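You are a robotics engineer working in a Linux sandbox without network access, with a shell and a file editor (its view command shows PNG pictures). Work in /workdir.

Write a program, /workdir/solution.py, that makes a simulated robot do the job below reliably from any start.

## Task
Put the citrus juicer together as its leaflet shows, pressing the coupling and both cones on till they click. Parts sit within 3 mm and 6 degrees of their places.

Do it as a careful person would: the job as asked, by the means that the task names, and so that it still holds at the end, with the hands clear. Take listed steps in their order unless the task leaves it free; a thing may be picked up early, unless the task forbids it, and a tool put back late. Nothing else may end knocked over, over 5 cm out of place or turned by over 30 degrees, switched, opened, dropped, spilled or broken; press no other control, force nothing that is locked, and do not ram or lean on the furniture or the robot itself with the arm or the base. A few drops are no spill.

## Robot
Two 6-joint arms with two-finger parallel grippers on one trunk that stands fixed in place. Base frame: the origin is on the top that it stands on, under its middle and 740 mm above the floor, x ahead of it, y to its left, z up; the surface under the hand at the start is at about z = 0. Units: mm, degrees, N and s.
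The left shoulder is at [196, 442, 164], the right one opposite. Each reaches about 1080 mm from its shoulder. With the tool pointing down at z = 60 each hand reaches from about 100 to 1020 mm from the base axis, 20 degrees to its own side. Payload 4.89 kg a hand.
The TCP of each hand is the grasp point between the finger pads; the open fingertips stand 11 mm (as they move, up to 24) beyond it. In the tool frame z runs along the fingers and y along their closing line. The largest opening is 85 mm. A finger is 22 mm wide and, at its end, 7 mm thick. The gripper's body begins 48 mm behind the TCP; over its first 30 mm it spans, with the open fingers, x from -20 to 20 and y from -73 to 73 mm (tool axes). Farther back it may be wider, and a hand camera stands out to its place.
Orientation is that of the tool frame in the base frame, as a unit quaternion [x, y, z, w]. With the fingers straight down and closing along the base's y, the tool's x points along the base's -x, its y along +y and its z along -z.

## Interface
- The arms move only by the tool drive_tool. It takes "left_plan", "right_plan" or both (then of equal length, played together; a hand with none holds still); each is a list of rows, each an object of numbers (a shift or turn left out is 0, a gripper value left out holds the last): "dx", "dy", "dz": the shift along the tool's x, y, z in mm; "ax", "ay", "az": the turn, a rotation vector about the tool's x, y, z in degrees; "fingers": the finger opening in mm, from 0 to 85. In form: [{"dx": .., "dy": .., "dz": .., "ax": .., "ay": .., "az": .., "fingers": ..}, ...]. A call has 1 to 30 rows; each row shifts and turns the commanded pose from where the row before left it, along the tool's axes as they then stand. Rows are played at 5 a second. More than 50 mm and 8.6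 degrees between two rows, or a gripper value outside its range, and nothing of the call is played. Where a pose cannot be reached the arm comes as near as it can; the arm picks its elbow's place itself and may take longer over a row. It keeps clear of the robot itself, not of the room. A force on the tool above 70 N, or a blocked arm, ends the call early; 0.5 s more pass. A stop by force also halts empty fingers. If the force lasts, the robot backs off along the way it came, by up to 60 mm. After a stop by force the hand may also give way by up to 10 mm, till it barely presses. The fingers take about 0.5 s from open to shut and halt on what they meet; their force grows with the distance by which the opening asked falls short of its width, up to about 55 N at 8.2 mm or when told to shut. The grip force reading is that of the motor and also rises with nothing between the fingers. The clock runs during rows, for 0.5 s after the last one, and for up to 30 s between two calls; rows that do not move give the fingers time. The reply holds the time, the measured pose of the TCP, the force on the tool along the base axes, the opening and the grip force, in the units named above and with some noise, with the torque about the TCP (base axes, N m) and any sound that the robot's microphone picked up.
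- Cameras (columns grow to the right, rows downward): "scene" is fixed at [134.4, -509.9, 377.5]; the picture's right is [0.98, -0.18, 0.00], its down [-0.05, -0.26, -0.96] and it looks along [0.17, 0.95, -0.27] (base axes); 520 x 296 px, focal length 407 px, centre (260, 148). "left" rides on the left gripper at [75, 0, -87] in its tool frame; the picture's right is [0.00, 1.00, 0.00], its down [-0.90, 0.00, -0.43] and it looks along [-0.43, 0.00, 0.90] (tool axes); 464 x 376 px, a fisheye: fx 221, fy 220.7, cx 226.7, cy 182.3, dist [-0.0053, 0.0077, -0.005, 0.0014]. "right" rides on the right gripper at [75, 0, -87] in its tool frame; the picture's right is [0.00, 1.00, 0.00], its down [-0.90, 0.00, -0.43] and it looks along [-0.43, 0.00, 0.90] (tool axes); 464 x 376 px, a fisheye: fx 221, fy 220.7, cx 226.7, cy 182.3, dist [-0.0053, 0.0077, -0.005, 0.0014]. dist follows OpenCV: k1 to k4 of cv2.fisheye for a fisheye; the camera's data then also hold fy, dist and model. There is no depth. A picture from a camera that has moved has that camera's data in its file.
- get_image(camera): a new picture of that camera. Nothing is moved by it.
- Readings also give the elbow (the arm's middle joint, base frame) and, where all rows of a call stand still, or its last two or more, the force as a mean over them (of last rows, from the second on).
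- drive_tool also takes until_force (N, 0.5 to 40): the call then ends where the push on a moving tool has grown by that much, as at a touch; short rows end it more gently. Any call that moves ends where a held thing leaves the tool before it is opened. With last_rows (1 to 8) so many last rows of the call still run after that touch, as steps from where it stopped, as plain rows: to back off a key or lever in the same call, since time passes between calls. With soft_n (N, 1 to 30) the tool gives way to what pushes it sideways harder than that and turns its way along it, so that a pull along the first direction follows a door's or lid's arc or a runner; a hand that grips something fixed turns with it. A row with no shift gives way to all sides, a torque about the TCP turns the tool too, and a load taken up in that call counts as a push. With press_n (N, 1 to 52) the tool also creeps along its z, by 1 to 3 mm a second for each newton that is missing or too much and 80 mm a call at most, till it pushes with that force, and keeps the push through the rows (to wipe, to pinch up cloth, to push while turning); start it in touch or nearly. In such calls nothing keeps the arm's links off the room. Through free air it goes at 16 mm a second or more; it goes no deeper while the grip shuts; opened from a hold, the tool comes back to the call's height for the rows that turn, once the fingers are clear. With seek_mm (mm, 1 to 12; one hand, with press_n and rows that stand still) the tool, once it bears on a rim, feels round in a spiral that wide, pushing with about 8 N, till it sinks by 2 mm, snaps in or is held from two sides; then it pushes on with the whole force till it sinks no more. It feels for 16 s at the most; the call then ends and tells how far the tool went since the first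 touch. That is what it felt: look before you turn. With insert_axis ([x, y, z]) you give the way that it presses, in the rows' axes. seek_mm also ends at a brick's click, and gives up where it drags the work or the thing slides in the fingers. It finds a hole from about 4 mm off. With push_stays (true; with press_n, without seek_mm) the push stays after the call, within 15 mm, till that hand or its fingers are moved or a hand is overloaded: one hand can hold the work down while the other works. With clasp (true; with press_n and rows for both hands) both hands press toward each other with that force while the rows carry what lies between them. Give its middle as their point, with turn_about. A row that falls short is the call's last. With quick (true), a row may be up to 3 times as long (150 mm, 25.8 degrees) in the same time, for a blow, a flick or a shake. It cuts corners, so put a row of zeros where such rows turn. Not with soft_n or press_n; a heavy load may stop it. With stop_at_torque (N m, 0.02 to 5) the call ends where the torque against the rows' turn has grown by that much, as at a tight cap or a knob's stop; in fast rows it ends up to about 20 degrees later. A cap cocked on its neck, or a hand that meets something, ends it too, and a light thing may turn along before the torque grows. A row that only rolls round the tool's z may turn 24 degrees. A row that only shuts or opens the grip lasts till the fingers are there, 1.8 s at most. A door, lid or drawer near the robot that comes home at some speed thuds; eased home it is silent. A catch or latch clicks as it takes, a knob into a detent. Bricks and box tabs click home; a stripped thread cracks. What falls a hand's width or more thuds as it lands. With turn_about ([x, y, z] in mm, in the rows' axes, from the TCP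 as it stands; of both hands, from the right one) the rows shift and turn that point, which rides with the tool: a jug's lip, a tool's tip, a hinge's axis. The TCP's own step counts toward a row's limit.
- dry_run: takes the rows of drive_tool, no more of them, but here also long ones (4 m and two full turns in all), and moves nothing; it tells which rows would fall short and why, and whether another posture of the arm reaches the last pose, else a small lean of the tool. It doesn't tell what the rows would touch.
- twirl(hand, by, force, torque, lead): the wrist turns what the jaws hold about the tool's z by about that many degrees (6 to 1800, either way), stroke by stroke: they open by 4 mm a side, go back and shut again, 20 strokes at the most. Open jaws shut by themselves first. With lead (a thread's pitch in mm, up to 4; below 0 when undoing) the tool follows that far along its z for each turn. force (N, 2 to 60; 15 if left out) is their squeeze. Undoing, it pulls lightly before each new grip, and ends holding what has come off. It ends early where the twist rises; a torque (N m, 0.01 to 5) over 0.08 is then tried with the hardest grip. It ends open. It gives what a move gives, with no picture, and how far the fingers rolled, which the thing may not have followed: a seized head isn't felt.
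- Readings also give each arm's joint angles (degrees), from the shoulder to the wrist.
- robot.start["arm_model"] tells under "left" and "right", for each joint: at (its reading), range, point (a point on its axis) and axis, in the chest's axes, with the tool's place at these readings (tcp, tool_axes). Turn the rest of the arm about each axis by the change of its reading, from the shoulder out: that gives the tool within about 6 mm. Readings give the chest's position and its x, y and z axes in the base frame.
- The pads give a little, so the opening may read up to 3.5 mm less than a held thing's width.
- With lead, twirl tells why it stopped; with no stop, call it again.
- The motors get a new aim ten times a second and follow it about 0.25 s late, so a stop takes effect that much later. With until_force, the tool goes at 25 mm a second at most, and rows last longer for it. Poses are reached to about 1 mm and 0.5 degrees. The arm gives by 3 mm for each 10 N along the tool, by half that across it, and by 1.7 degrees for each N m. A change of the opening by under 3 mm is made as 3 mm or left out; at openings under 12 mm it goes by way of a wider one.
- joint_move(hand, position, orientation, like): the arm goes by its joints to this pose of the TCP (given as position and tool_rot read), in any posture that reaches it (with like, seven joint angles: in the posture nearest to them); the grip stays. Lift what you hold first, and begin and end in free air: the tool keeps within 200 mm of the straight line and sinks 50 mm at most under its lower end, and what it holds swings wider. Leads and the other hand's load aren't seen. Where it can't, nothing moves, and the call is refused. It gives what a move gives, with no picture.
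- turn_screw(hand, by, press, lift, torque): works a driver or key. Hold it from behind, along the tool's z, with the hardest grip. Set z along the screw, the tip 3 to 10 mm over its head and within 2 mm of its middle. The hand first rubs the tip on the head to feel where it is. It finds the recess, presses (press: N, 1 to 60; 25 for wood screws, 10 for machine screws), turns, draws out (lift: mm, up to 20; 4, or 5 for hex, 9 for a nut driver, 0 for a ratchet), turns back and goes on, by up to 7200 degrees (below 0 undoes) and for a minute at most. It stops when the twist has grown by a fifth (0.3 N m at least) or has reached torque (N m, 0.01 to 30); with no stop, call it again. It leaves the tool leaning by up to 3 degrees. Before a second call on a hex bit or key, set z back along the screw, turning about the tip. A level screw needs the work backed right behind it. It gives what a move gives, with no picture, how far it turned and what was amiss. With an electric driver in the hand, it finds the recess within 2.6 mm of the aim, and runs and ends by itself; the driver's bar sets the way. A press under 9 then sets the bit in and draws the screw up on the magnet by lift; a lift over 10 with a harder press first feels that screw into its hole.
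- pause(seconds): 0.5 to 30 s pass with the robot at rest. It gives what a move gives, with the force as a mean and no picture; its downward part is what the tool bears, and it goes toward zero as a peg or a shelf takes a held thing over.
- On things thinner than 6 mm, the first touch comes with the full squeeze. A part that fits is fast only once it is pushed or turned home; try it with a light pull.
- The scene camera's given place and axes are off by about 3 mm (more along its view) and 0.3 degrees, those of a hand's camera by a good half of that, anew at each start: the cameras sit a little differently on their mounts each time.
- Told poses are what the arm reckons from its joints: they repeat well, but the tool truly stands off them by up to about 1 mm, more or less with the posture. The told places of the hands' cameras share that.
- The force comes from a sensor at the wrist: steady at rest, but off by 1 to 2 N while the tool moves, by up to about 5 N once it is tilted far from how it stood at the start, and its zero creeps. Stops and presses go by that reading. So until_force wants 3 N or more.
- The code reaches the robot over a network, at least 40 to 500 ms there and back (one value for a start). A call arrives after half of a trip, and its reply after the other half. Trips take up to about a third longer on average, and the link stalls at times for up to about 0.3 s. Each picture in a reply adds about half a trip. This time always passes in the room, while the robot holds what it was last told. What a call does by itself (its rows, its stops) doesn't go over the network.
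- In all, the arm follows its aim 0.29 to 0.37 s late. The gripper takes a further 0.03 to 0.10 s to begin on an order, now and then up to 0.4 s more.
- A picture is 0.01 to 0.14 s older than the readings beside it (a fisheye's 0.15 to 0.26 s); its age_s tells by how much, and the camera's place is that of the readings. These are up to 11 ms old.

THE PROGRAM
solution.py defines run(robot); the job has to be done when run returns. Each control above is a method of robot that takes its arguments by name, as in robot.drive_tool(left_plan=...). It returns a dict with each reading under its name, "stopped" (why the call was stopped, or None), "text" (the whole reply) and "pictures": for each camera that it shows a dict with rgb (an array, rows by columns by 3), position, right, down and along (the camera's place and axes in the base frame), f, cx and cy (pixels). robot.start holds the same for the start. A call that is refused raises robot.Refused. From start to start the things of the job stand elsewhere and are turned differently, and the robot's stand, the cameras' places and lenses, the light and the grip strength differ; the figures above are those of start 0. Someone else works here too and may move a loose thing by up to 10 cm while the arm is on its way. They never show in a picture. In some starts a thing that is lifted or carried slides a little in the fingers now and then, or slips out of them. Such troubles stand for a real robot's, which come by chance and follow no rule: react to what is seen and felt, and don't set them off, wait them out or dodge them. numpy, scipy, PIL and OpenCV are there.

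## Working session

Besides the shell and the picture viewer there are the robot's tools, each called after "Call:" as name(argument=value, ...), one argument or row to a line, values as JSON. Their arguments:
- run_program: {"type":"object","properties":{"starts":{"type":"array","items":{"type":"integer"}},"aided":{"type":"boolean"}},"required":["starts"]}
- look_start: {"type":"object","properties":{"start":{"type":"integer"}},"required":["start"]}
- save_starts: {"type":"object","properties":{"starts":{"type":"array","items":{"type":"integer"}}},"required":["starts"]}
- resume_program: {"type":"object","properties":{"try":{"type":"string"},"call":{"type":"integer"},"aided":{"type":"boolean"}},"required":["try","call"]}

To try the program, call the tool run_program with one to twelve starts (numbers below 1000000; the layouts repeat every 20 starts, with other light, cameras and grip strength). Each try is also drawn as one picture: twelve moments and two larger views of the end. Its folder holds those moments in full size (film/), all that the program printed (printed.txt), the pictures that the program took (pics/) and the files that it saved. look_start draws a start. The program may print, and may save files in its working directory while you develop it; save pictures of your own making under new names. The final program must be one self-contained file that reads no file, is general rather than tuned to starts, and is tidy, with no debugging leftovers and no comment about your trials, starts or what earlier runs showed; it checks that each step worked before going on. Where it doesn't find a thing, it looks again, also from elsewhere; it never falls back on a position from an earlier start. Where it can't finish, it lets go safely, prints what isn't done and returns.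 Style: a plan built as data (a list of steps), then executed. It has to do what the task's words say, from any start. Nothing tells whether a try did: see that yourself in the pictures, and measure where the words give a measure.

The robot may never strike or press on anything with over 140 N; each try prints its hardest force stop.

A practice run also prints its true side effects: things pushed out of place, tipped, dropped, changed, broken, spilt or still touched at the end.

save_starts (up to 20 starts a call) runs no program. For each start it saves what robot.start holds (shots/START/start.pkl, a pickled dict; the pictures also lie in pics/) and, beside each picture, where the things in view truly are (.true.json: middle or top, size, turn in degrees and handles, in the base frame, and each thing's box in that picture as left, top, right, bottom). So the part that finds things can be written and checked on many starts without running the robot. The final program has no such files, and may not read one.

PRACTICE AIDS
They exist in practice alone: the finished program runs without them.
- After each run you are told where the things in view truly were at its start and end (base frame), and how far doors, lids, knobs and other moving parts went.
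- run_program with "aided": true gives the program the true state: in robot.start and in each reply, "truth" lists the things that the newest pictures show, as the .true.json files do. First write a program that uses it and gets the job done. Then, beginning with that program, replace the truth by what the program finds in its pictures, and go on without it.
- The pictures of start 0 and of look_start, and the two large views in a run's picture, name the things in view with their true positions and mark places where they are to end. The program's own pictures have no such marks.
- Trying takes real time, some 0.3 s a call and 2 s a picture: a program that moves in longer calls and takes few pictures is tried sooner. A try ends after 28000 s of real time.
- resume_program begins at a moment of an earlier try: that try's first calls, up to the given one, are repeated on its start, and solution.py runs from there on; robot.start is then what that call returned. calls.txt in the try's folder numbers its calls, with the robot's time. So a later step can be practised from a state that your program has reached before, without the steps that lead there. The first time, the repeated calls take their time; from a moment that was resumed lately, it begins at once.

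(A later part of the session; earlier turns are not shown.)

```bash
cd /workdir && cat dev/motion.py
```

```text
class Trouble(Exception):
    pass


MAST = np.vstack([np.linspace([12, 0, 110, 22], [-160, 0, 780, 22], 24),
                  [[-145, 0, 900, 85], [0, 0, 40, 45], [50, 0, 100, 32], [-40, 0, 100, 32]]])
HEADROOM = 100.0


class Room:
    def __init__(self):
        self.posts = {}
        self.wall = 560.0
        self.leaflet = None
        self.right_end = None

    def from_fixtures(self, points, radii):
        x, y, z = np.moveaxis(points, -1, 0)
        gaps = [self.wall - 10 - y]
        if self.leaflet is None:
            gaps.append(np.maximum(450 - x, z - 280))
        else:
            front, middle = self.leaflet
            slope = (front - x) * 0.885 + z * 0.466
            gaps.append(np.maximum.reduce([slope, z - 268, np.abs(y - middle) - 213]) - 12)
            gaps.append(np.maximum.reduce([slope, z - 268, y - self.right_end + 40]) - 12)
            gaps.append(np.maximum(z - 25, y - self.right_end))
            gaps.append(np.maximum(z - 115, y - self.right_end + 60))
            gaps.append(front + 190 - x)
        return (np.minimum.reduce(gaps) - radii).min(axis=1)

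    def from_things(self, points, radii, skip=()):
        x, y, z = np.moveaxis(points, -1, 0)
        gaps = np.full(x.shape, np.inf)
        for px, py, radius, height in [post for thing, posts in self.posts.items() if thing not in skip for post in posts]:
            side, top = np.hypot(x - px, y - py) - radius, z - height
            gaps = np.minimum(gaps, np.where((side > 0) & (top > 0), np.hypot(side, top), np.maximum(side, top)) - 4)
        return (gaps - radii).min(axis=1)


def rows_through(poses):
    rows = []
    for (p, axes), (q, next_axes) in zip(poses, poses[1:]):
        values = [*(axes.T @ (q - p)), *turn_of(axes.T @ next_axes)]
        rows.append(dict(zip(("dx", "dy", "dz", "ax", "ay", "az"), map(float, values))))
    return rows


def blend(start, end, share):
    return start[0] + share * (end[0] - start[0]), turn(share * turn_of(end[1] @ start[1].T)) @ start[1]


def apart(first, second):
    return np.linalg.norm(first[0] - second[0]), np.linalg.norm(turn_of(first[1] @ second[1].T))


def straight(start, end, step):
    distance, angle = apart(start, end)
    count = max(1, math.ceil(distance / step), math.ceil(angle / 7.8))
    return [blend(start, end, (i + 1) / count) for i in range(count)]


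class Body:
    def __init__(self, robot):
        self.robot = robot
        self.state = robot.start
        self.arms = {hand: Arm(hand, robot.start) for hand in HANDS}
        self.room = Room()
        self.loads = {hand: () for hand in HANDS}
        self.aims = {hand: self.pose(hand) for hand in HANDS}
        self.clicks = 0
        self.random = np.random.default_rng(0)

    def other(self, hand):
        return HANDS[1 - HANDS.index(hand)]

    def pose(self, hand):
        return np.array(self.state[hand + "_position"]), Rotation.from_quat(self.state[hand + "_tool_rot"]).as_matrix()

    def joints(self, hand):
        return np.delete(self.state[hand + "_joint angles"], 2)

    def gap(self, hand):
        return self.state[hand + "_finger_gap"]

    def shape(self, hand):
        return self.arms[hand].balls(self.joints(hand), self.gap(hand), self.loads[hand])

    def slack(self, hand, joints, gap, load=(), skip=(), floor=0.0, partner=True):
        arm = self.arms[hand]
        joints = np.atleast_2d(joints)
        result = np.full(len(joints), -999.0)
        with np.errstate(invalid="ignore"):
            valid = ((joints > arm.limits[:, 0] + 4) & (joints < arm.limits[:, 1] - 3)).all(axis=1)
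            valid &= (joints[:, 2] > 14) & (np.abs(joints[:, 4] - 90) < 62)
        if not valid.any():
            return result
        groups = arm.balls(joints[valid], gap, load)
        moving, wrist, tool = joined(groups[1:]), joined(groups[5:]), groups[8]
        beside = self.shape(self.other(hand))
        result[valid] = np.minimum.reduce([
            between(joined(groups[:3]), wrist) - 34,
            between(joined(groups[4:6]), (tool[0][:, 2:], tool[1][2:])) - 25,
            between(moving, (MAST[None, :, :3], MAST[:, 3])) - 12,
            between(moving, joined(beside if partner else beside[:1])) - 40,
            self.room.from_fixtures(*joined(groups[2:])),
            self.room.from_things(*moving, skip),
            (wrist[0][..., 2] - wrist[1])[:, wrist[1] > 8].min(axis=1) - floor])
        return result

    def lift_force(self, hand):
        return self.state[hand + "_force"][2]

    def listen(self, reply):
        self.clicks += any(word in str(reply.get("heard", "")) for word in ("snap", "click"))
        return reply

    def drive(self, hand, rows, **options):
        for first in range(0, len(rows), 30):
            self.state = self.listen(self.robot.drive_tool(**{hand + "_plan": rows[first:first + 30]}, **options))
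            if self.state["stopped"]:
                self.aims[hand] = self.pose(hand)
                break
        return self.state["stopped"]

    def follow(self, hand, poses, fingers=None, **options):
        """Drives through the poses. Rows count from the commanded pose, which is kept track of here."""
        rows = rows_through([self.aims[hand], *poses])
        if fingers is not None:
            rows[0]["fingers"] = float(fingers)
        self.aims[hand] = poses[-1]
        stopped = self.drive(hand, rows, **options)
        if not stopped and np.linalg.norm(self.state[hand + "_force"]) < 4.5:
            self.aims[hand] = blend(poses[-1], self.pose(hand), 0.3)
        return stopped

    def line(self, hand, pose, step=40.0, **options):
        return self.follow(hand, straight(self.aims[hand], pose, step), **options)

    def shift(self, hand, height, step=40.0, **options):
        return self.line(hand, raised(self.aims[hand], height), step, **options)

    def grip(self, hand, gap):
        self.drive(hand, [{"fingers": float(gap)}, {}, {}])

    def route(self, hand, start, goal, gap, load=()):
        arm = self.arms[hand]

        def slack(joints):
            return self.slack(hand, joints, gap, load, floor=HEADROOM)

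        def free(a, b):
            count = int(np.abs(b - a).max() / 2.5) + 3
            along = np.linspace(0, 1, count)
            least = np.minimum(np.minimum(ends[0] * (a is start) * (1 - along), ends[1] * (b is goal) * along) - 1, -1)
            return (slack(a + along[:, None] * (b - a)) >= least).all()

        ends = np.minimum(slack([start, goal]), 0)
        if free(start, goal):
            return [start, goal]
        nodes = [start, goal]
        for spread in (8, 18, 35):
            share = self.random.uniform(0, 1, (60, 1)).round(1).clip(0, 1)
            share[:15], share[15:30] = 0, 1
            position, axes = arm.pose(start + share * (goal - start))
            position = position + self.random.normal(0, 3 * spread, (60, 3)) + UP * self.random.uniform(20, 220, (60, 1))
            vias = arm.joints(position, axes)
            vias[:, 5] = (start + share * (goal - start))[:, 5] + self.random.normal(0, spread, 60)
            nodes += list(vias[slack(vias) > 5][:30])
            table = np.array(nodes)
            cost = np.linalg.norm((table[:, None] - table) * [1, 1, 1, 0.6, 0.6, 0.3], axis=-1) + 10
            known = set()
            for _ in range(150):
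                before = shortest_path(cost, indices=0, return_predecessors=True)[1]
                if before[1] < 0:
                    break
                chain = [1]
                while chain[0] != 0:
                    chain.insert(0, before[chain[0]])
                for i, j in zip(chain, chain[1:]):
                    if (i, j) not in known and not free(nodes[i], nodes[j]):
                        cost[i, j] = cost[j, i] = np.inf
                        break
                    known.add((i, j))
                else:
                    return [nodes[i] for i in chain]
        return None

    def sweep(self, hand, route, step=44.0, angle=7.5):
        fine = np.vstack([np.linspace(a, b, int(np.abs(b - a).max() / 0.3) + 2) for a, b in zip(route, route[1:])])
        position, axes = self.arms[hand].pose(fine)
        swing = np.degrees(Rotation.from_matrix(axes[1:] @ axes[:-1].transpose(0, 2, 1)).magnitude())
        effort = np.maximum(np.linalg.norm(np.diff(position, axis=0), axis=1) / step, swing / angle)
        effort = np.concatenate([[0], np.cumsum(effort)])
        picks = np.searchsorted(effort, np.linspace(0, effort[-1], math.ceil(effort[-1] * 1.08) + 2)).clip(0, len(fine) - 1)
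        return list(zip(position[picks], axes[picks]))

    def in_reach(self, hand, poses, gap):
        if len(poses) > 31:
            poses = [poses[i] for i in np.linspace(0, len(poses) - 1, 31).round().astype(int)]
        rows = rows_through([self.pose(hand)] + poses[1:])
        rows[0]["fingers"] = float(np.clip(gap, 0, 85))
        return "fall short" not in self.robot.dry_run(**{hand + "_plan": rows})["text"]

    def travel_to(self, hand, goal, fingers=None):
        gap = max(self.gap(hand), fingers or 0)
        for _ in range(3):
            route = self.route(hand, self.joints(hand), goal, gap, self.loads[hand])
            if route is None:
                break
            poses = self.sweep(hand, route)
            if not self.in_reach(hand, poses, gap):
                continue
            stopped = self.follow(hand, straight(self.aims[hand], poses[1], 46) + poses[2:], fingers)
            if stopped or apart(self.pose(hand), poses[-1])[0] > 6:
                raise Trouble(f"the {hand} arm didn't get through ({stopped})")
            return True
        return False

    def travel(self, hand, pose, fingers=None):
        return self.travel_to(hand, self.arms[hand].joints(*pose)[0], fingers)

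    def make_room(self, hand, joints, gap, load=()):
        idle = self.other(hand)
        worker = joined(self.arms[hand].balls(joints, gap, load)[1:])
        if between(worker, joined(self.shape(idle))).min() > 110:
            return True
        rests = np.array([[heading, lift, 55 - lift, 55, 90, 0] for heading in range(-60, 91, 15) for lift in (-12, 0)], float)
        rests = rests[self.slack(idle, rests, 85) > 5]
        shapes = joined(self.arms[idle].balls(rests, 85))
        room = np.array([between(worker, (points[None], shapes[1])).min() for points in shapes[0]])
        if between(worker, joined(self.shape(idle))).min() > max(room.max(initial=0) - 15, 42):
            return True
        order = np.argsort(-np.minimum(room, 200) + 0.1 * np.abs(rests[:, 0]))
        return any(self.travel_to(idle, rests[i]) for i in order[:4] if room[i] > 40)
```

```bash
cd /workdir && cat dev/parts.py dev/plan.py
```

```text
@dataclass(frozen=True)
class Part:
    name: str
    posts: tuple            # (offset along its x, radius, height) of the cylinders that enclose it
    seat: float = 0.0       # height of its foot in the finished juicer
    entry: float = 0.0      # height of its foot where it first meets the parts below
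    width: float = 0.0      # across the place where it is gripped
    grip_at: float = 0.0    # height of the fingers' lowest corner on it
    leans: tuple = (0,)     # how far the tool may lean on it
    period: float = 360.0   # it looks the same after this turn
    click_at: tuple = ()    # finger opening and height at which it is pressed home

    @property
    def radius(self):
        return max(abs(offset) + radius for offset, radius, _ in self.posts)

    @property
    def height(self):
        return max(height for *_, height in self.posts)


BASE = Part("motor base", ((0, 58, 68), (0, 4, 74)))
HOLDER = Part("spindle holder", ((-10, 29, 18), (10, 29, 18)), period=180)
COUPLING = Part("drive coupling", ((0, 11, 30),), 62, 74, 22, 8, (0, 15, 30, 45), 60, (8, 30))
SPINDLE = Part("drive spindle", ((0, 7, 54),), 76, 92, 13, 22, (0, 10, 20, 30, 40, 50), 60)
PITCHER = Part("juice pitcher", ((0, 58, 60), (76, 14, 56), (-62, 9, 60)), 62, 92, 30, 22, (0, 8, 16, 24))
BASKET = Part("pulp basket", ((0, 63, 26),), 106, 116, 22, 2.8, (0, 6, 12, 18), 22.5)
RING = Part("pulp control ring", ((0, 45, 3), (38, 10, 23)), 109, 114, 6, 15, (0, 10, 20, 30, 40))
LIME = Part("lime cone", ((0, 22, 18), (0, 15, 34)), 116, 130, 36, 3, (0, 10, 20, 30, 38, 45), 30, (12, 31))
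LEMON = Part("lemon cone", ((0, 28, 26), (0, 20, 46)), 119, 135, 56, 3, (0, 10, 20, 30, 38, 45), 30, (16, 42))
COVER = Part("dust cover", ((0, 58, 32), (0, 45, 48), (0, 11, 64)), 124, 132, 21, 52, (0, 10, 20, 30, 40), 15)
LOOSE = (COUPLING, SPINDLE, PITCHER, BASKET, RING, LIME, LEMON, COVER)
FINGER_HALF = 11.0


def standing(x, y, yaw=0.0, height=0.0):
    return np.array([x, y, height], float), rz(yaw)


def lying(x, y, yaw):
    """The coupling on its side, with its middle at x, y and its hex socket facing yaw."""
    axes = rz(yaw) @ np.array([[0.0, 0, 1], [0, -1, 0], [1, 0, 0]])
    return np.array([x, y, 11.0]) - 15 * axes[:, 2], axes


def is_upright(pose):
    return pose[1][2, 2] > 0.9


def middle_of(part, pose):
    return pose[0] + part.height / 2 * pose[1][:, 2]


def posts_of(part, pose):
    if is_upright(pose):
        return [(*(pose[0] + offset * pose[1][:, 0])[:2], radius, pose[0][2] + height) for offset, radius, height in part.posts]
    return [(*(pose[0] + share * part.height * pose[1][:, 2])[:2], 1.25 * part.radius, 2 * part.radius) for share in (0.25, 0.5, 0.75)]


def balls_of(part):
    balls = []
    for offset, radius, height in part.posts:
        size = min(radius, max(height / 2, 14))
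        for level in np.linspace(min(size, height / 2), max(height - size, height / 2), 1 + (height > 2.2 * size)):
            balls += [(*point, 1.15 * size) for point in circle(radius - size, level, 10 if radius > size else 1) + [offset, 0, 0]]
    return np.array(balls)


def tool_on(point, azimuth, lean, gap):
    """The tool pose whose finger ends straddle the upright through point and come down to its height."""
    axes = rz(azimuth) @ ry(lean) @ DOWN
    inset = FINGER_HALF * max(0.0, 1 - abs(lean) / 45)
    on_pad = [-np.sign(lean) * (FINGER_HALF - inset), 0, tip_reach(gap)]
    return point + UP * inset * math.sin(math.radians(abs(lean))) - axes @ on_pad, axes


def stacked(poses):
    return np.array([pose[0] for pose in poses]), np.array([pose[1] for pose in poses])


def pick_out(poses, index):
    return poses[0][index], poses[1][index]


def signed(leans):
    return [sign * lean for lean in leans for sign in ((1, -1) if lean else (1,))]


class Grasps(NamedTuple):
    tools: tuple            # tool poses in the part's frame
    prices: np.ndarray
    width: float
    seats: bool             # whether the part can be fitted in this grasp, or only be moved

    @property
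    def opening(self):
        return self.width + 14

    def only(self, index):
        return self._replace(tools=pick_out(self.tools, index), prices=self.prices[index])


def upright_grasps(point, azimuths, leans, width, seats):
    choices = [(azimuth, lean) for lean in signed(leans) for azimuth in azimuths]
    return Grasps(stacked([tool_on(np.array(point, float), azimuth, lean, width) for azimuth, lean in choices]),
                  np.array([12 * abs(lean) / max(leans) + (lean < 0) for _, lean in choices]), width, seats)


def side_grasps(tilts, seats):
    """Grasps round the lying coupling; tilted toward its socket, they let the hand stand it up."""
    tools = []
    for tilt in tilts:
        depth = (10 - FINGER_HALF * abs(math.sin(math.radians(tilt)))) / math.cos(math.radians(tilt))
        for flip in (0, 180):
            axes = ry(90 - tilt) @ DOWN @ rz(flip)
            tools.append((16 * UP - axes[:, 2] * (tip_reach(COUPLING.width) - depth), axes))
    return Grasps(stacked(tools), np.abs(np.repeat(tilts, 2) - tilts[0]) / 3, COUPLING.width, seats)


def grasps_of(part, pose):
    if not is_upright(pose):
        ends = upright_grasps((0, 0, 2), (90, 270), (0, 10, 20, 30, 40, 48), 30, False)
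        return [side_grasps((45, 38, 52, 31, 59), True), side_grasps((0, 15, -15, 30, -30, 45, -45), False),
                ends._replace(tools=compose(inverse(lying(0, 0, 0)), ends.tools), prices=ends.prices + 5)]
    if part is RING:
        return [upright_grasps((38, 0, 15), (90, 270), part.leans, part.width, True),
                upright_grasps((38, 0, 7), (90, 270), part.leans, part.width, False),
                upright_grasps((38, 0, 7), (0, 180), part.leans, 20, False)]
    return [upright_grasps((0, 0, part.grip_at), range(0, 360, 15), part.leans, part.width, True)]


APPROACH = ((0, 0), (45, 0), (45, 45), (110, 0))
AMPLE = 15.0


class Carry(NamedTuple):
    hand: str
    grasp: Grasps
    goal: tuple
    to_seat: bool


class Planner(Body):
    def __init__(self, robot):
        super().__init__(robot)
        self.where = {}
        self.fitted = [BASE]

    def note(self, part, pose):
        self.where[part] = pose
        self.room.posts[part] = posts_of(part, pose)

    def room_for(self, hand, tools, gap, skip):
        """The least clearance on the way down to each of the tool poses."""
        slack = np.full(len(tools[0]), AMPLE)
        for rise, back in APPROACH:
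            alive = np.flatnonzero(slack >= 0)
            joints = self.arms[hand].joints(*raised(pick_out(tools, alive), rise, back))
            slack[alive] = np.minimum(slack[alive], self.slack(hand, joints, gap, skip=skip, partner=False))
        return np.where(slack >= 0, slack, -np.inf)

    def detour(self, hand, tools):
        """A small price for turning the wrist far from how it stands."""
        return 1.5 * np.sqrt(np.abs(3 - (tools[1] * self.pose(hand)[1]).sum(axis=(-1, -2))))

    def worth_on_table(self, hand, part, pose, grasps):
        skip = {part, HOLDER} if part is SPINDLE else {part}
        return self.room_for(hand, compose(pose, grasps.tools), grasps.opening, skip) - grasps.prices

    def seats(self, part):
        """The poses that the part may take in the juicer, and a price for each."""
        host = self.where[{COUPLING: BASE, PITCHER: BASE, SPINDLE: COUPLING}.get(part, PITCHER)]
        turns = np.arange(0, 360, 60 if part is SPINDLE else 22.5 if part is BASKET else 15)
        prices = np.where(turns % part.period == 0, 0, 30 if part.period == 360 else 3)
        return [standing(*self.where[BASE][0][:2], heading_of(host[1][:, 0]) + angle, part.seat) for angle in turns], prices

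    def spots(self, part, near):
        """Free places on the table, the roomy and near ones first."""
        spots = np.array([(x, y, 10) for x in range(200, 540, 30) for y in range(-330, 900, 30)], float)
        clear = np.minimum.reduce([self.room.from_things(spots[:, None], 0, {part}), self.room.from_fixtures(spots[:, None], 0),
                                   *(np.linalg.norm((spots - arm.root)[:, :2], axis=1) - 170 for arm in self.arms.values())]) - part.radius
        order = np.argsort(np.linalg.norm((spots - near)[:, :2], axis=1) - 5 * np.minimum(clear, 60))
        return spots[order[clear[order] > 12], :2]

    def resting_poses(self, part, spot):
        rest = lying if part is COUPLING else standing
        return [rest(*spot, yaw) for yaw in range(0, 360, 30)]

    def best_seats(self, hand, part, grasps):
        """For each grasp, the worth of its best seat, and that seat."""
        seats, prices = self.seats(part)
        worth, best = np.full(len(grasps.prices), -np.inf), np.zeros(len(grasps.prices), int)
        for index in np.argsort(prices, kind="stable"):
            wanting = np.flatnonzero(worth < AMPLE - prices[index])
            tools = compose(seats[index], grasps.only(wanting).tools)
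            value = self.room_for(hand, tools, grasps.opening, {part, *self.fitted} - {RING}) - prices[index]
            better = value > worth[wanting]
            worth[wanting[better]], best[wanting[better]] = value[better], index
        return worth, [seats[index] for index in best]

    def choose(self, part):
        """The next carry: to the part's seat, or else to a place from which a hand can take it there."""
        pose = self.where[part]
        picks = [(hand, grasps, self.worth_on_table(hand, part, pose, grasps) - self.detour(hand, compose(pose, grasps.tools)))
                 for hand in HANDS for grasps in grasps_of(part, pose)]
        picks = [(hand, grasps.only(np.isfinite(worth)), worth[np.isfinite(worth)]) for hand, grasps, worth in picks]
        options = []
        for hand, grasps, worth in picks:
            if grasps.seats:
                at_seat, seats = self.best_seats(hand, part, grasps)
                options += [(value, Carry(hand, grasps.only(i), seats[i], True)) for i, value in enumerate(worth + at_seat) if value > -np.inf]
        if not options and part is not SPINDLE:
            options = self.stagings(part, picks)
        if not options:
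            raise Trouble(f"no hand reaches the {part.name}")
        return max(options, key=lambda option: option[0])[1]

    def stagings(self, part, picks):
        final = grasps_of(part, self.resting_poses(part, (0, 0))[0])[0]
        finals = {hand: final.only(np.isfinite(self.best_seats(hand, part, final)[0])) for hand in HANDS}
        options = []
        for rank, spot in enumerate(self.spots(part, self.where[part][0])[:120:2]):
            for rest in self.resting_poses(part, spot):
                onward = max(self.worth_on_table(hand, part, rest, finals[hand]).max(initial=-np.inf) for hand in HANDS)
                for hand, grasps, worth in picks if onward > -np.inf else ():
                    values = worth + self.worth_on_table(hand, part, rest, grasps) + onward - rank
                    options += [(value, Carry(hand, grasps.only(i), rest, False)) for i, value in enumerate(values) if value > -np.inf]
            if options and rank >= 3:
                break
        return options
```

```bash
cd /workdir && cat dev/job.py dev/aid.py dev/truth.py dev/exp.py
```

```text
class Job(Eyes):
    def reach(self, hand, pose, fingers=None, then=()):
        gap = max(self.gap(hand), fingers or 0)
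        joints = self.arms[hand].joints(*stacked([pose, *then]))
        if not self.make_room(hand, joints, gap, self.loads[hand]) or not self.travel_to(hand, joints[0], fingers):
            raise Trouble(f"the {hand} arm finds no way")

    def approach(self, part):
        """Brings a hand over the part until the plan and what the camera sees there agree."""
        looked = None
        for _ in range(6):
            carry = self.choose(part)
            tool = compose(self.where[part], carry.grasp.tools)
            hover = raised(tool, 45, 45)
            if looked == carry.hand and max(apart(self.pose(looked), hover)) < 12:
                return carry
            self.reach(carry.hand, hover, carry.grasp.opening, [tool])
            self.locate(carry.hand, part)
            looked = carry.hand
        raise Trouble(f"the {part.name} keeps moving")

    def pick(self, part):
        hand, grasp, goal, to_seat = self.approach(part)
        self.line(hand, raised(compose(self.where[part], grasp.tools), 45), fingers=grasp.opening)
        before = self.where[part]
        self.locate(hand, part)
        tool = compose(self.where[part], grasp.tools)
        if apart(before, self.where[part])[0] > 8:
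            raise Trouble(f"the {part.name} has moved")
        self.line(hand, raised(tool, 32))
        self.line(hand, tool, 4, until_force=5.0)
        miss = tool[1].T @ (self.pose(hand)[0] - tool[0])
        self.log(hand, part, "at pick")
        if np.linalg.norm(miss) > 3:
            self.shift(hand, 60)
            raise Trouble(f"the fingers met something at the {part.name}")
        self.grip(hand, 0)
        self.log(hand, part, "closed")
        if abs(self.gap(hand) - grasp.width) > 3.5:
            self.grip(hand, grasp.opening)
            self.shift(hand, 60)
            raise Trouble(f"the fingers didn't close on the {part.name}")
        grasp = grasp._replace(tools=compose(grasp.tools, (miss * [1, 0, 1], np.eye(3))))
        self.take_up(hand, part, grasp)
        self.shift(hand, 25, 8)
        self.shift(hand, 85, 25)
        self.log(hand, part, "lifted")
        self.check_hold(hand, part, grasp)
        return Carry(hand, grasp, goal, to_seat)

    def take_up(self, hand, part, grasp):
        balls = balls_of(part)
        self.loads[hand] = np.column_stack([(balls[:, :3] - grasp.tools[0]) @ grasp.tools[1], balls[:, 3]])
        self.held = hand, part, grasp
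        del self.room.posts[part]

    def check_hold(self, hand, part, grasp):
        if self.gap(hand) < grasp.width - 4:
            raise Trouble(f"the {part.name} slipped out of the fingers")

    def let_go(self, hand, part, grasp, pose):
        self.grip(hand, grasp.width + 8)
        self.loads[hand], self.held = (), None
        self.note(part, pose)
        self.shift(hand, 45, 12)

    def set_down(self, part, hand, grasp, rest):
        tool = compose(rest, grasp.tools)
        self.reach(hand, raised(tool, 110), then=[tool])
        self.log(hand, part, "over rest")
        self.line(hand, raised(tool, 20), 25)
        self.line(hand, raised(tool, -1), 3, until_force=4.0)
        self.let_go(hand, part, grasp, rest)

    def push(self, hand, limit, zero):
        """Presses down in short steps until something clicks or the force reaches the limit."""
        clicks, pressed = self.clicks, 0.0
        while self.clicks == clicks and self.lift_force(hand) - zero < limit and pressed < 0.3 * limit + 14:
            if self.shift(hand, -1.5):
                break
            pressed += 1.5
        self.log(hand, None, "pushed")
        self.line(hand, raised(self.pose(hand), 0.2), 5)

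    def seek(self, hand, radius=4.0):
        self.drive(hand, [{}] * 5, press_n=10.0, seek_mm=radius, insert_axis=list(-self.pose(hand)[1][2]))
        self.aims[hand] = self.pose(hand)
        self.log(hand, None, "sought")

    def wiggle(self, hand, seat):
        """Turns the spindle to and fro under a light push until its hexagon drops in."""
        start = self.pose(hand)
        axis = seat[0], np.eye(3)
        for angle in (*range(0, 36, 7), *range(21, -36, -7)):
            pose = compose(compose(axis, (0 * UP, rz(angle))), compose(inverse(axis), raised(start, -2.5)))
            if self.slack(hand, self.arms[hand].joints(*pose), self.gap(hand), skip=self.fitted)[0] < -3:
                continue
            self.line(hand, pose)
            self.log(hand, None, f"wiggle {angle}")
            if self.pose(hand)[0][2] < start[0][2] - 1.5:
                return

    def insert(self, part, hand, grasp, seat):
        clear = max(done.seat + done.height for done in self.fitted) + 12 - part.seat
        self.reach(hand, raised(compose(seat, grasp.tools), max(clear, 90)), then=[compose(seat, grasp.tools)])
        self.locate(hand, BASE)
        self.log(hand, part, "over seat")
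        seat = np.append(self.where[BASE][0][:2], part.seat), seat[1]
        tool = compose(seat, grasp.tools)

        def short():
            return self.pose(hand)[0][2] - tool[0][2]

        self.line(hand, raised(tool, clear), 25)
        self.check_hold(hand, part, grasp)
        zero, clicks = self.lift_force(hand), self.clicks
        self.line(hand, raised(tool, -2), 3, until_force=4.0)
        self.log(hand, part, f"touch {short():.1f}")
        self.check_hold(hand, part, grasp)
        if short() > 2.5:
            self.seek(hand)
        if part is SPINDLE and short() > 6:
            self.wiggle(hand, seat)
            self.seek(hand)
        if part.click_at and self.clicks == clicks and short() < 10:
            self.push(hand, 20, zero)
        self.log(hand, part, f"in {short():.1f}")
        if short() > (10 if part.click_at else 5):
            self.line(hand, raised(self.pose(hand), clear + 20 - short()), 10)
            raise Trouble(f"the {part.name} didn't go in")
        self.let_go(hand, part, grasp, seat)
        self.fitted.append(part)
        self.log(hand, part, "left")
        if part.click_at and self.clicks == clicks:
            self.press_home(hand, part)
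        self.line(hand, raised(self.aims[hand], 20, 45))
        self.locate(hand, part)

    def press_home(self, hand, part):
        gap, height = part.click_at
        presses = upright_grasps((0, 0, height), range(0, 360, 15), part.leans, gap, False)
        tools = compose(self.where[part], presses.tools)
        worth = self.room_for(hand, tools, gap, self.fitted) - presses.prices - self.detour(hand, tools)
        tool = pick_out(tools, worth.argmax())
        self.reach(hand, raised(tool, 45), gap, [tool])
        zero, clicks = self.lift_force(hand), self.clicks
        self.line(hand, raised(tool, 18))
        self.line(hand, raised(tool, -4), 3, until_force=4.0)
        self.log(hand, part, f"on top {self.pose(hand)[0][2] - tool[0][2]:.1f}")
        self.push(hand, 52, zero)
        self.shift(hand, 45)
        if self.clicks == clicks:
            raise Trouble(f"the {part.name} didn't click")

    def fit(self, part):
        for _ in range(3):
            hand, grasp, goal, to_seat = self.pick(part)
            if to_seat:
                return self.insert(part, hand, grasp, goal)
            self.set_down(part, hand, grasp, goal)
        raise Trouble("too many")

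import pickle
class Eyes(Planner):
    def __init__(s,robot):
        super().__init__(robot); s.T={}; s.shots=[]; s.held=None; s.truth(robot.start)
    def truth(s,r):
        s.seen={t['name'] for t in r.get('truth') or []}
        for t in r.get('truth') or []: s.T[t['name']]=t
    def listen(s,r):
        if r.get('heard'): print('   heard',r['heard'])
        if r.get('stopped') and 'as much as was asked' not in r['stopped']: print('   stopped',r['stopped'][:150])
        return super().listen(r)
    def snap(s,h,tag='',part=None):
        r=s.listen(s.robot.get_image(camera=h)); s.truth(r)
        s.shots.append(dict(tag=tag,part=part and part.name,hand=h,pic=r['pictures'][h],truth=dict(s.T),seen=s.seen,fitted=[p.name for p in s.fitted],
            held=s.held and (s.held[1].name,s.held[2].tools),state={k:v for k,v in s.state.items() if k not in('pictures','truth','text')}))
    def save(s): pickle.dump(s.shots,open('shots.pkl','wb'))
    def locate(s,h,part):
        s.snap(h,'locate',part); new=truepose(s.T,part)
        d=apart(new,s.where[part])
        if part in s.fitted: print('   placed',part.name,np.round(new[0]-s.where[part][0],1),'yaw %.0f'%d[1],s.T[TN[part]]['tilt'])
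        elif d[0]>3 or d[1]>5: print('   MOVED',part.name,np.round(d),s.where[part][0],new[0],TN[part] in s.seen)
        s.note(part,new)
        if part is SPINDLE: s.note(HOLDER,truepose(s.T,HOLDER))
    def log(s,h,part,tag):
        extra=''
        if part and not tag.startswith(('on top','touch')):
            s.snap(h,tag,part)
            if s.held and TN[part] in s.seen:
                exp=compose(s.pose(h),inverse(s.held[2].tools)); t=s.T[TN[part]]; tp=truepose(s.T,part)
                d=s.pose(h)[1].T@(middle_of(part,tp)-middle_of(part,exp))
                dy=wrap(t['yaw']-heading_of(exp[1][:,0])) if is_upright(exp) else 0
                extra=f"inhand {np.round(d,1)} yaw {dy:.0f} tilt {t['tilt']}"
                if np.abs(d).max()>1.6 or abs(dy)>2.5 or 2<t['tilt']<88: extra+=' SLID'
        print(f"{s.state['time_s']:.0f} {h[0]} {part.name if part else '':18s} {tag:12s} z={s.pose(h)[0][2]:.1f} F={s.state[h+'_force']} gap={s.gap(h)}",extra)
    def survey(b):
        for h in HANDS: b.line(h,(np.array([*b.pose(h)[0][:2],max(340,b.pose(h)[0][2])]),DOWN))
        b.room.wall=max(b.room.wall,b.pose('left')[0][1]+130)
        R=ry(12)@DOWN
        for h,ys in (('right',(-200,)),('left',(100,400,700))):
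            for y in ys:
                pose=(np.array([370,y,330.]),R); q=b.arms[h].joints(*pose)
                if b.slack(h,q,85,partner=False)[0]<0: continue
                b.make_room(h,q,85); b.travel(h,pose); b.snap(h,'survey')
                if 'citrus juicer leaflet' in b.T and 'juicer motor base' in b.T:
                    c=b.T['juicer motor base']['centre'][:2]; s=int(np.linalg.norm(np.array(BASES)-c,axis=1).argmin()); trueroom(b.room,b.T,s)
        for p in TN: b.note(p,truepose(b.T,p))
BASES=[(350,291),(408,129),(395,46),(215,355),(407,271),(371,539),(404,183),(141,146),(376,10),(355,537),(395,120),(206,319),(344,52),(410,100),(410,485),(354,190),(402,395),(408,391),(162,151),(333,503)]

TN={BASE:'juicer motor base',HOLDER:'spindle holder',**{p:p.name for p in LOOSE}}
def truepose(T,part):
    t=T[TN[part]]; c=np.array(t['centre'],float)
    if part is COUPLING and t['tilt']>45: return lying(c[0],c[1],t['yaw'])
    if part is PITCHER: c-=9.4*rz(t['yaw'])[:,0]
    z=c[2]-part.height/2
    if abs(z)<1.1: z=0
    return standing(c[0],c[1],t['yaw'],z)
NOMINAL=[350,100,100,400,300,550,200,100,100,600,100,400,100,100,500,200,400,400,100,500]
def trueroom(room,T,s):
    c=T['citrus juicer leaflet']['centre']
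    room.leaflet=(c[0]-97,c[1]); room.wall=NOMINAL[s%20]+450; room.right_end=NOMINAL[s%20]-510


def run(robot):
    import sys,traceback
    out=sys.stdout; sys.stdout=open('log.txt','w',buffering=1)
    job=Job(robot)
    try:
        job.survey()
        for part in LOOSE: job.fit(part)
        print('DONE')
    except Trouble as e:
        print('TROUBLE',e)
        job.robot.pause(seconds=1.5)
        for h in HANDS: job.snap(h,'trouble')
        print(part.name,job.T[TN[part]]['centre'],job.T[TN[part]]['tilt'])
    except Exception: print(traceback.format_exc())
    finally: job.save(); sys.stdout=out
```

```bash
cd /workdir && cat dev/see.py dev/geo.py dev/env.py dev/show.py dev/reach.py dev/sheet.py dev/und.py; ls runs | tail -30
```

```text
class View:
    def __init__(self, picture, error=np.zeros(6)):
        self.rgb = picture["rgb"]
        self.told = np.array(picture["position"], float), np.array([picture[k] for k in ("right", "down", "along")], float)
        self.focal = np.array([picture["f"], picture["fy"]])
        self.centre = np.array([picture["cx"], picture["cy"]])
        self.dist = np.array(picture["dist"])
        self.error = error
        self.image = cv2.GaussianBlur(self.rgb.astype(np.float32), (0, 0), 0.6)

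    def camera(self, error=None):
        error = self.error if error is None else error
        position, axes = self.told
        return position + error[:3] @ axes, turn(error[3:]) @ axes

    def project(self, points, error=None):
        position, axes = self.camera(error)
        local = (points - position) @ axes.T
        off = np.maximum(np.hypot(local[..., 0], local[..., 1]), 1e-9)
        angle = np.arctan2(off, local[..., 2])
        bent = angle * np.polyval([*self.dist[::-1], 1.0], angle ** 2)
        return local[..., :2] * (bent / off)[..., None] * self.focal + self.centre

    def hide(self, pose, gap, balls):
        rows, columns = np.indices(self.rgb.shape[:2])
        shown = (np.hypot(columns - self.centre[0], rows - self.centre[1]) < 1.06 * self.focal[0]).astype(np.uint8)
        shown[:3], shown[-3:], shown[:, :3], shown[:, -3:] = 0, 0, 0, 0
        tip, half = tip_reach(gap), gap / 2
        for side in (-1, 1):
            for width, inner, outer, back, front in ((12, half - 1, half + 9, tip - 40, tip + 1), (15, half, half + 17, tip - 60, tip - 27),
                                                     (20, half, half + 34, tip - 70, tip - 42), (22, 0, 78, -82, -46)):
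                grid = np.stack(np.meshgrid([-width, width], side * np.linspace(inner, outer, 4), [back, front]), -1).reshape(-1, 3)
                cv2.fillConvexPoly(shown, cv2.convexHull(self.project(pose[0] + grid @ pose[1].T).round().astype(np.int32)), 0)
        eye, axes = self.camera()
        for centre, radius in zip(*balls):
            away = np.linalg.norm(centre - eye)
            if away > radius + 20 and (centre - eye) @ axes[2] > -0.2 * away:
                across = np.linalg.svd([centre - eye])[2][1:]
                rim = centre + circle(1.1 * radius, 0, 12)[:, :2] @ across
                cv2.fillConvexPoly(shown, cv2.convexHull(self.project(rim).round().astype(np.int32)), 0)
        self.shown = shown

    def sample(self, pixels, image=None, how=cv2.INTER_LINEAR):
        image = self.image if image is None else image
        pixels = pixels.astype(np.float32)
        return cv2.remap(image, pixels[..., 0], pixels[..., 1], how, borderMode=cv2.BORDER_CONSTANT)


def outline(eye, profile, count):
    points = np.vstack([circle(r, z, 48) for r, z in profile])
    ahead = unit(points.mean(axis=0) - eye)
    across = unit(np.cross(ahead, [0.36, 0.8, 0.48] if abs(ahead[2]) > 0.8 else UP))
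    rays = points - eye
    flat = rays @ np.array([across, np.cross(ahead, across)]).T / (rays @ ahead)[:, None]
    hull = cv2.convexHull((flat * 1000).astype(np.float32), returnPoints=False)[:, 0]
    hull = np.append(hull, hull[0])
    length = np.concatenate([[0], np.cumsum(np.linalg.norm(np.diff(flat[hull], axis=0), axis=1))])
    at = np.linspace(0, length[-1], count, endpoint=False)
    return np.stack([np.interp(at, length, points[hull, k]) for k in range(3)], axis=-1)


def outward(pixels):
    along = unit(np.roll(pixels, -1, axis=0) - np.roll(pixels, 1, axis=0))
    normals = np.stack([along[:, 1], -along[:, 0]], axis=-1)
    return normals * np.sign(((pixels - pixels.mean(axis=0)) * normals).sum())
exec(open('/workdir/dev/env.py').read())
def find(v,u,n,reach,w=None):
    t=np.arange(-reach-1,reach+1.01,0.25)
    prof=v.sample(u[:,None]+t[:,None]*n[:,None],how=cv2.INTER_CUBIC)
    g=(prof[:,:-8]-prof[:,8:])/2
    g=np.linalg.norm(g,axis=-1) if w is None else g@np.array(w,float)
    k=g[:,1:-1].argmax(1)+1; i=np.arange(len(k))
    a,b,c=g[i,k-1],g[i,k],g[i,k+1]
    ok=(b>a)&(b>c)&(prof.sum(-1).min(1)>110)
    off=t[4:-4][k]+0.25*0.5*(a-c)/np.minimum(a-2*b+c,-1e-6)
    return off,np.where(ok,b,0)
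def bundle(views,items,centres,err,free_err=True,reaches=(4,3,2,1.5,1.5),fix=()):
    # items: list of [name, kind, profile(list of [r,z]), w]
    names=list(centres)
    for reach in reaches:
        obs=[]
        for j,(name,kind,prof,w) in enumerate(items):
            for tag,v in views:
                if tag!=name: continue
                v.error=err; c=np.array([*centres[name],0])
                P=circle(*prof[0]) if kind=='c' else outline(v.camera()[0]-c,prof,100)
                u=v.project(P+c); n=outward(u); off,s=find(v,u,n,reach,w); ok=s>max(0.4,0.25*np.percentile(s,75))
                obs.append((j,v,P[ok],(u+off[:,None]*n)[ok],n[ok]))
        x0=np.concatenate([err,*[centres[n] for n in names],np.zeros(2*len(items))])
        def res(x,split=False):
            out=[]; e=x[:6] if free_err else err
            for j,v,P,u,n in obs:
                k=names.index(items[j][0]); c=np.array([*x[6+2*k:8+2*k],0]); dr,dz=x[6+2*len(names)+2*j:][:2]
                if j in fix: dz=0
                out.append(((v.project(P+unit(P*[1,1,0])*dr+[0,0,dz]+c,e)-u)*n).sum(1))
            if split: return out
            return np.concatenate(out+[(x-x0)*0.02,x[3:6]*2])
        r=least_squares(res,x0,loss='cauchy',f_scale=0.4); x=r.x
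        if free_err: err=x[:6]
        for k,n in enumerate(names): centres[n]=x[6+2*k:8+2*k]
        for j,it in enumerate(items):
            d=x[6+2*len(names)+2*j:][:2].copy()
            if j in fix: d[1]=0
            it[2]=(np.array(it[2])+d).tolist()
    rs=res(x,True)
    for j,it in enumerate(items):
        e=np.concatenate([r for r,o in zip(rs,obs) if o[0]==j]); print(it[0],it[1],np.round(it[2],2).tolist(),'n',len(e),'mad %.2f'%np.median(np.abs(e)))
    print('err',np.round(err,2),{n:np.round(c,2).tolist() for n,c in centres.items()})
    return err
def overlay(v,c,items,w,zc,px=380):
    pic=dict(position=v.camera()[0],right=v.camera()[1][0],down=v.camera()[1][1],along=v.camera()[1][2],f=v.focal[0],fy=v.focal[1],cx=v.centre[0],cy=v.centre[1],dist=v.dist,rgb=v.rgb)
    c=np.array([c[0],c[1],0.]); m=c+[0,0,zc]; im=persp(pic,m,w,px)
    d=unit(m-pic['position'])
    if abs(d[2])>0.99: u=np.array([0,-1.,0]);u-=d*(u@d)
    else: u=np.cross(d,[0,0,1.])
    u=unit(u);vv=np.cross(d,u); D=np.linalg.norm(m-pic['position'])
    for it in items:
        P=(circle(*it[2][0]) if it[1]=='c' else outline(pic['position']-c,it[2],72))+c-pic['position']
        xy=np.stack([P@u,P@vv],-1)/(P@d)[:,None]*D*px/w+px/2-0.5
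        for p in xy[::2]: cv2.circle(im,tuple(np.round(p*16).astype(int)),12,(255,0,255),-1,cv2.LINE_AA,4)
    return im
import sys,pickle,glob,json,time
sys.path.insert(0,'/workdir/dev')
from sheet import *
for f in ('kin','motion','parts','plan','see'): exec(open(f'/workdir/dev/{f}.py').read())
def shots(run,start='*'): return pickle.load(open(glob.glob(f'/workdir/runs/{run:03d}_start{start}/shots.pkl')[0],'rb'))
def bgr(im): return np.ascontiguousarray(np.clip(im,0,255).astype(np.uint8)[...,::-1])
def survey(s):
    f=[g for g in glob.glob(f'/workdir/runs/*_start{s}/shots.pkl') if 9<=int(g.split('/')[3][:3])<=11][0]
    return pickle.load(open(f,'rb'))
_start=pickle.load(open('/workdir/shots/0/start.pkl','rb'))
class _R: start=_start
_B=Body(_R)
def mkview(sh,err=np.zeros(6)):
    v=View(sh['pic'],err); _B.state=sh['state']; h=sh['hand']
    balls=joined(_B.shape(h)[:5]+_B.shape(_B.other(h))+[(MAST[None,:,:3],MAST[:,3])])
    v.hide(_B.pose(h),_B.gap(h),(balls[0][0],balls[1])); return v
exec(open('/workdir/dev/truth.py').read())
exec(open('/workdir/dev/env.py').read())
run=int(sys.argv[1]); S=shots(run)
if len(sys.argv)>2: S=[S[int(i)] for i in sys.argv[2].split(',')]
ims=[lab(bgr(s['pic']['rgb']),f"{i} {s['tag']}") for i,s in enumerate(S)]
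cv2.imwrite('/workdir/v/a.png',grid(ims,min(3,len(ims))))
print([s['tag'] for s in shots(run)])
exec(open('/workdir/dev/env.py').read())
def desc(g): 
    z=g[1][:,2]; return round(np.degrees(np.arccos(-z[2].clip(-1,1)))*np.sign(g[1][2,0]+1e-9))
for s in map(int,sys.argv[1:]):
    class R: start=pickle.load(open(f'/workdir/shots/{s}/start.pkl','rb'))
    P=Planner(R); T=survey(s)[-1]['truth']; trueroom(P.room,T,s)
    for p in TN: P.note(p,truepose(T,p))
    out=[]; t0=time.time()
    for p in LOOSE:
        o=p.name.split()[-1][:4] if 'cone' not in p.name else p.name[:4]
        for k in range(3):
            try: c=P.choose(p)
            except Trouble: o+=' **FAIL**'; P.note(p,P.seats(p)[0][0]); break
            o+=f" {c.hand[0]}{desc(compose(P.where[p],c.grasp.tools))}"+('' if c.to_seat else f"(w{c.grasp.width} to {c.goal[0][:2].round()})"); P.note(p,c.goal)
            if c.to_seat: break
        out.append(o); P.fitted.append(p)
    print(s,'%.0fs'%(time.time()-t0),' | '.join(out),flush=True)
import sys,pickle,cv2,numpy as np,glob
sys.path.insert(0,'/workdir/dev')
from und import *
def load(run,n): return pickle.load(open(f'{run}/{n}.pkl','rb'))
def persp(pic,c,w,px=500):
    c=np.array(c,float);d=c-pic['position'];d/=np.linalg.norm(d)
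    if abs(d[2])>0.99: u=np.array([0,-1.,0]);u-=d*(u@d)
    else: u=np.cross(d,[0,0,1.])
    u/=np.linalg.norm(u);v=np.cross(d,u)
    im=np.ascontiguousarray(rect(pic,c,u,v,w,w,px/w+1e-6))
    return im
def grid(ims,n):
    ims=list(ims)
    while len(ims)%n: ims.append(np.zeros_like(ims[0]))
    return np.vstack([np.hstack(ims[i:i+n]) for i in range(0,len(ims),n)])
def lab(im,t):
    cv2.putText(im,t,(4,16),0,0.5,(0,255,255),1);return im
import numpy as np,cv2,pickle
def project(pic,P):
    P=np.asarray(P,float)
    R=np.array([pic['right'],pic['down'],pic['along']]);q=(P-np.array(pic['position']))@R.T
    if 'dist' not in pic: return q[...,:2]/q[...,2:]*pic['f']+[pic['cx'],pic['cy']]
    r=np.hypot(q[...,0],q[...,1]);th=np.arctan2(r,q[...,2]);k=pic['dist'];t2=th*th
    td=th*(1+t2*(k[0]+t2*(k[1]+t2*(k[2]+t2*k[3]))));s=td/np.maximum(r,1e-9)
    return np.stack([q[...,0]*s*pic['f']+pic['cx'],q[...,1]*s*pic['fy']+pic['cy']],-1)
def rect(pic,c,u,v,w,h,sc):
    X,Y=np.meshgrid((np.arange(int(w*sc))+.5)/sc-w/2,(np.arange(int(h*sc))+.5)/sc-h/2)
    P=np.array(c)+X[...,None]*np.array(u)+Y[...,None]*np.array(v)
    m=project(pic,P).astype(np.float32)
    return cv2.remap(pic['rgb'],m[...,0],m[...,1],cv2.INTER_CUBIC)[...,::-1]
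010_start10
010_start11
010_start2
010_start3
010_start4
010_start6
010_start7
010_start8
011_start12
011_start13
011_start14
011_start15
011_start16
011_start17
011_start18
011_start19
012_start10
013_start10
014_start10
015_start10
016_start10
017_start10
018_start10
019_start10
020_start0
020_start1
020_start10
020_start17
020_start3
020_start5
```

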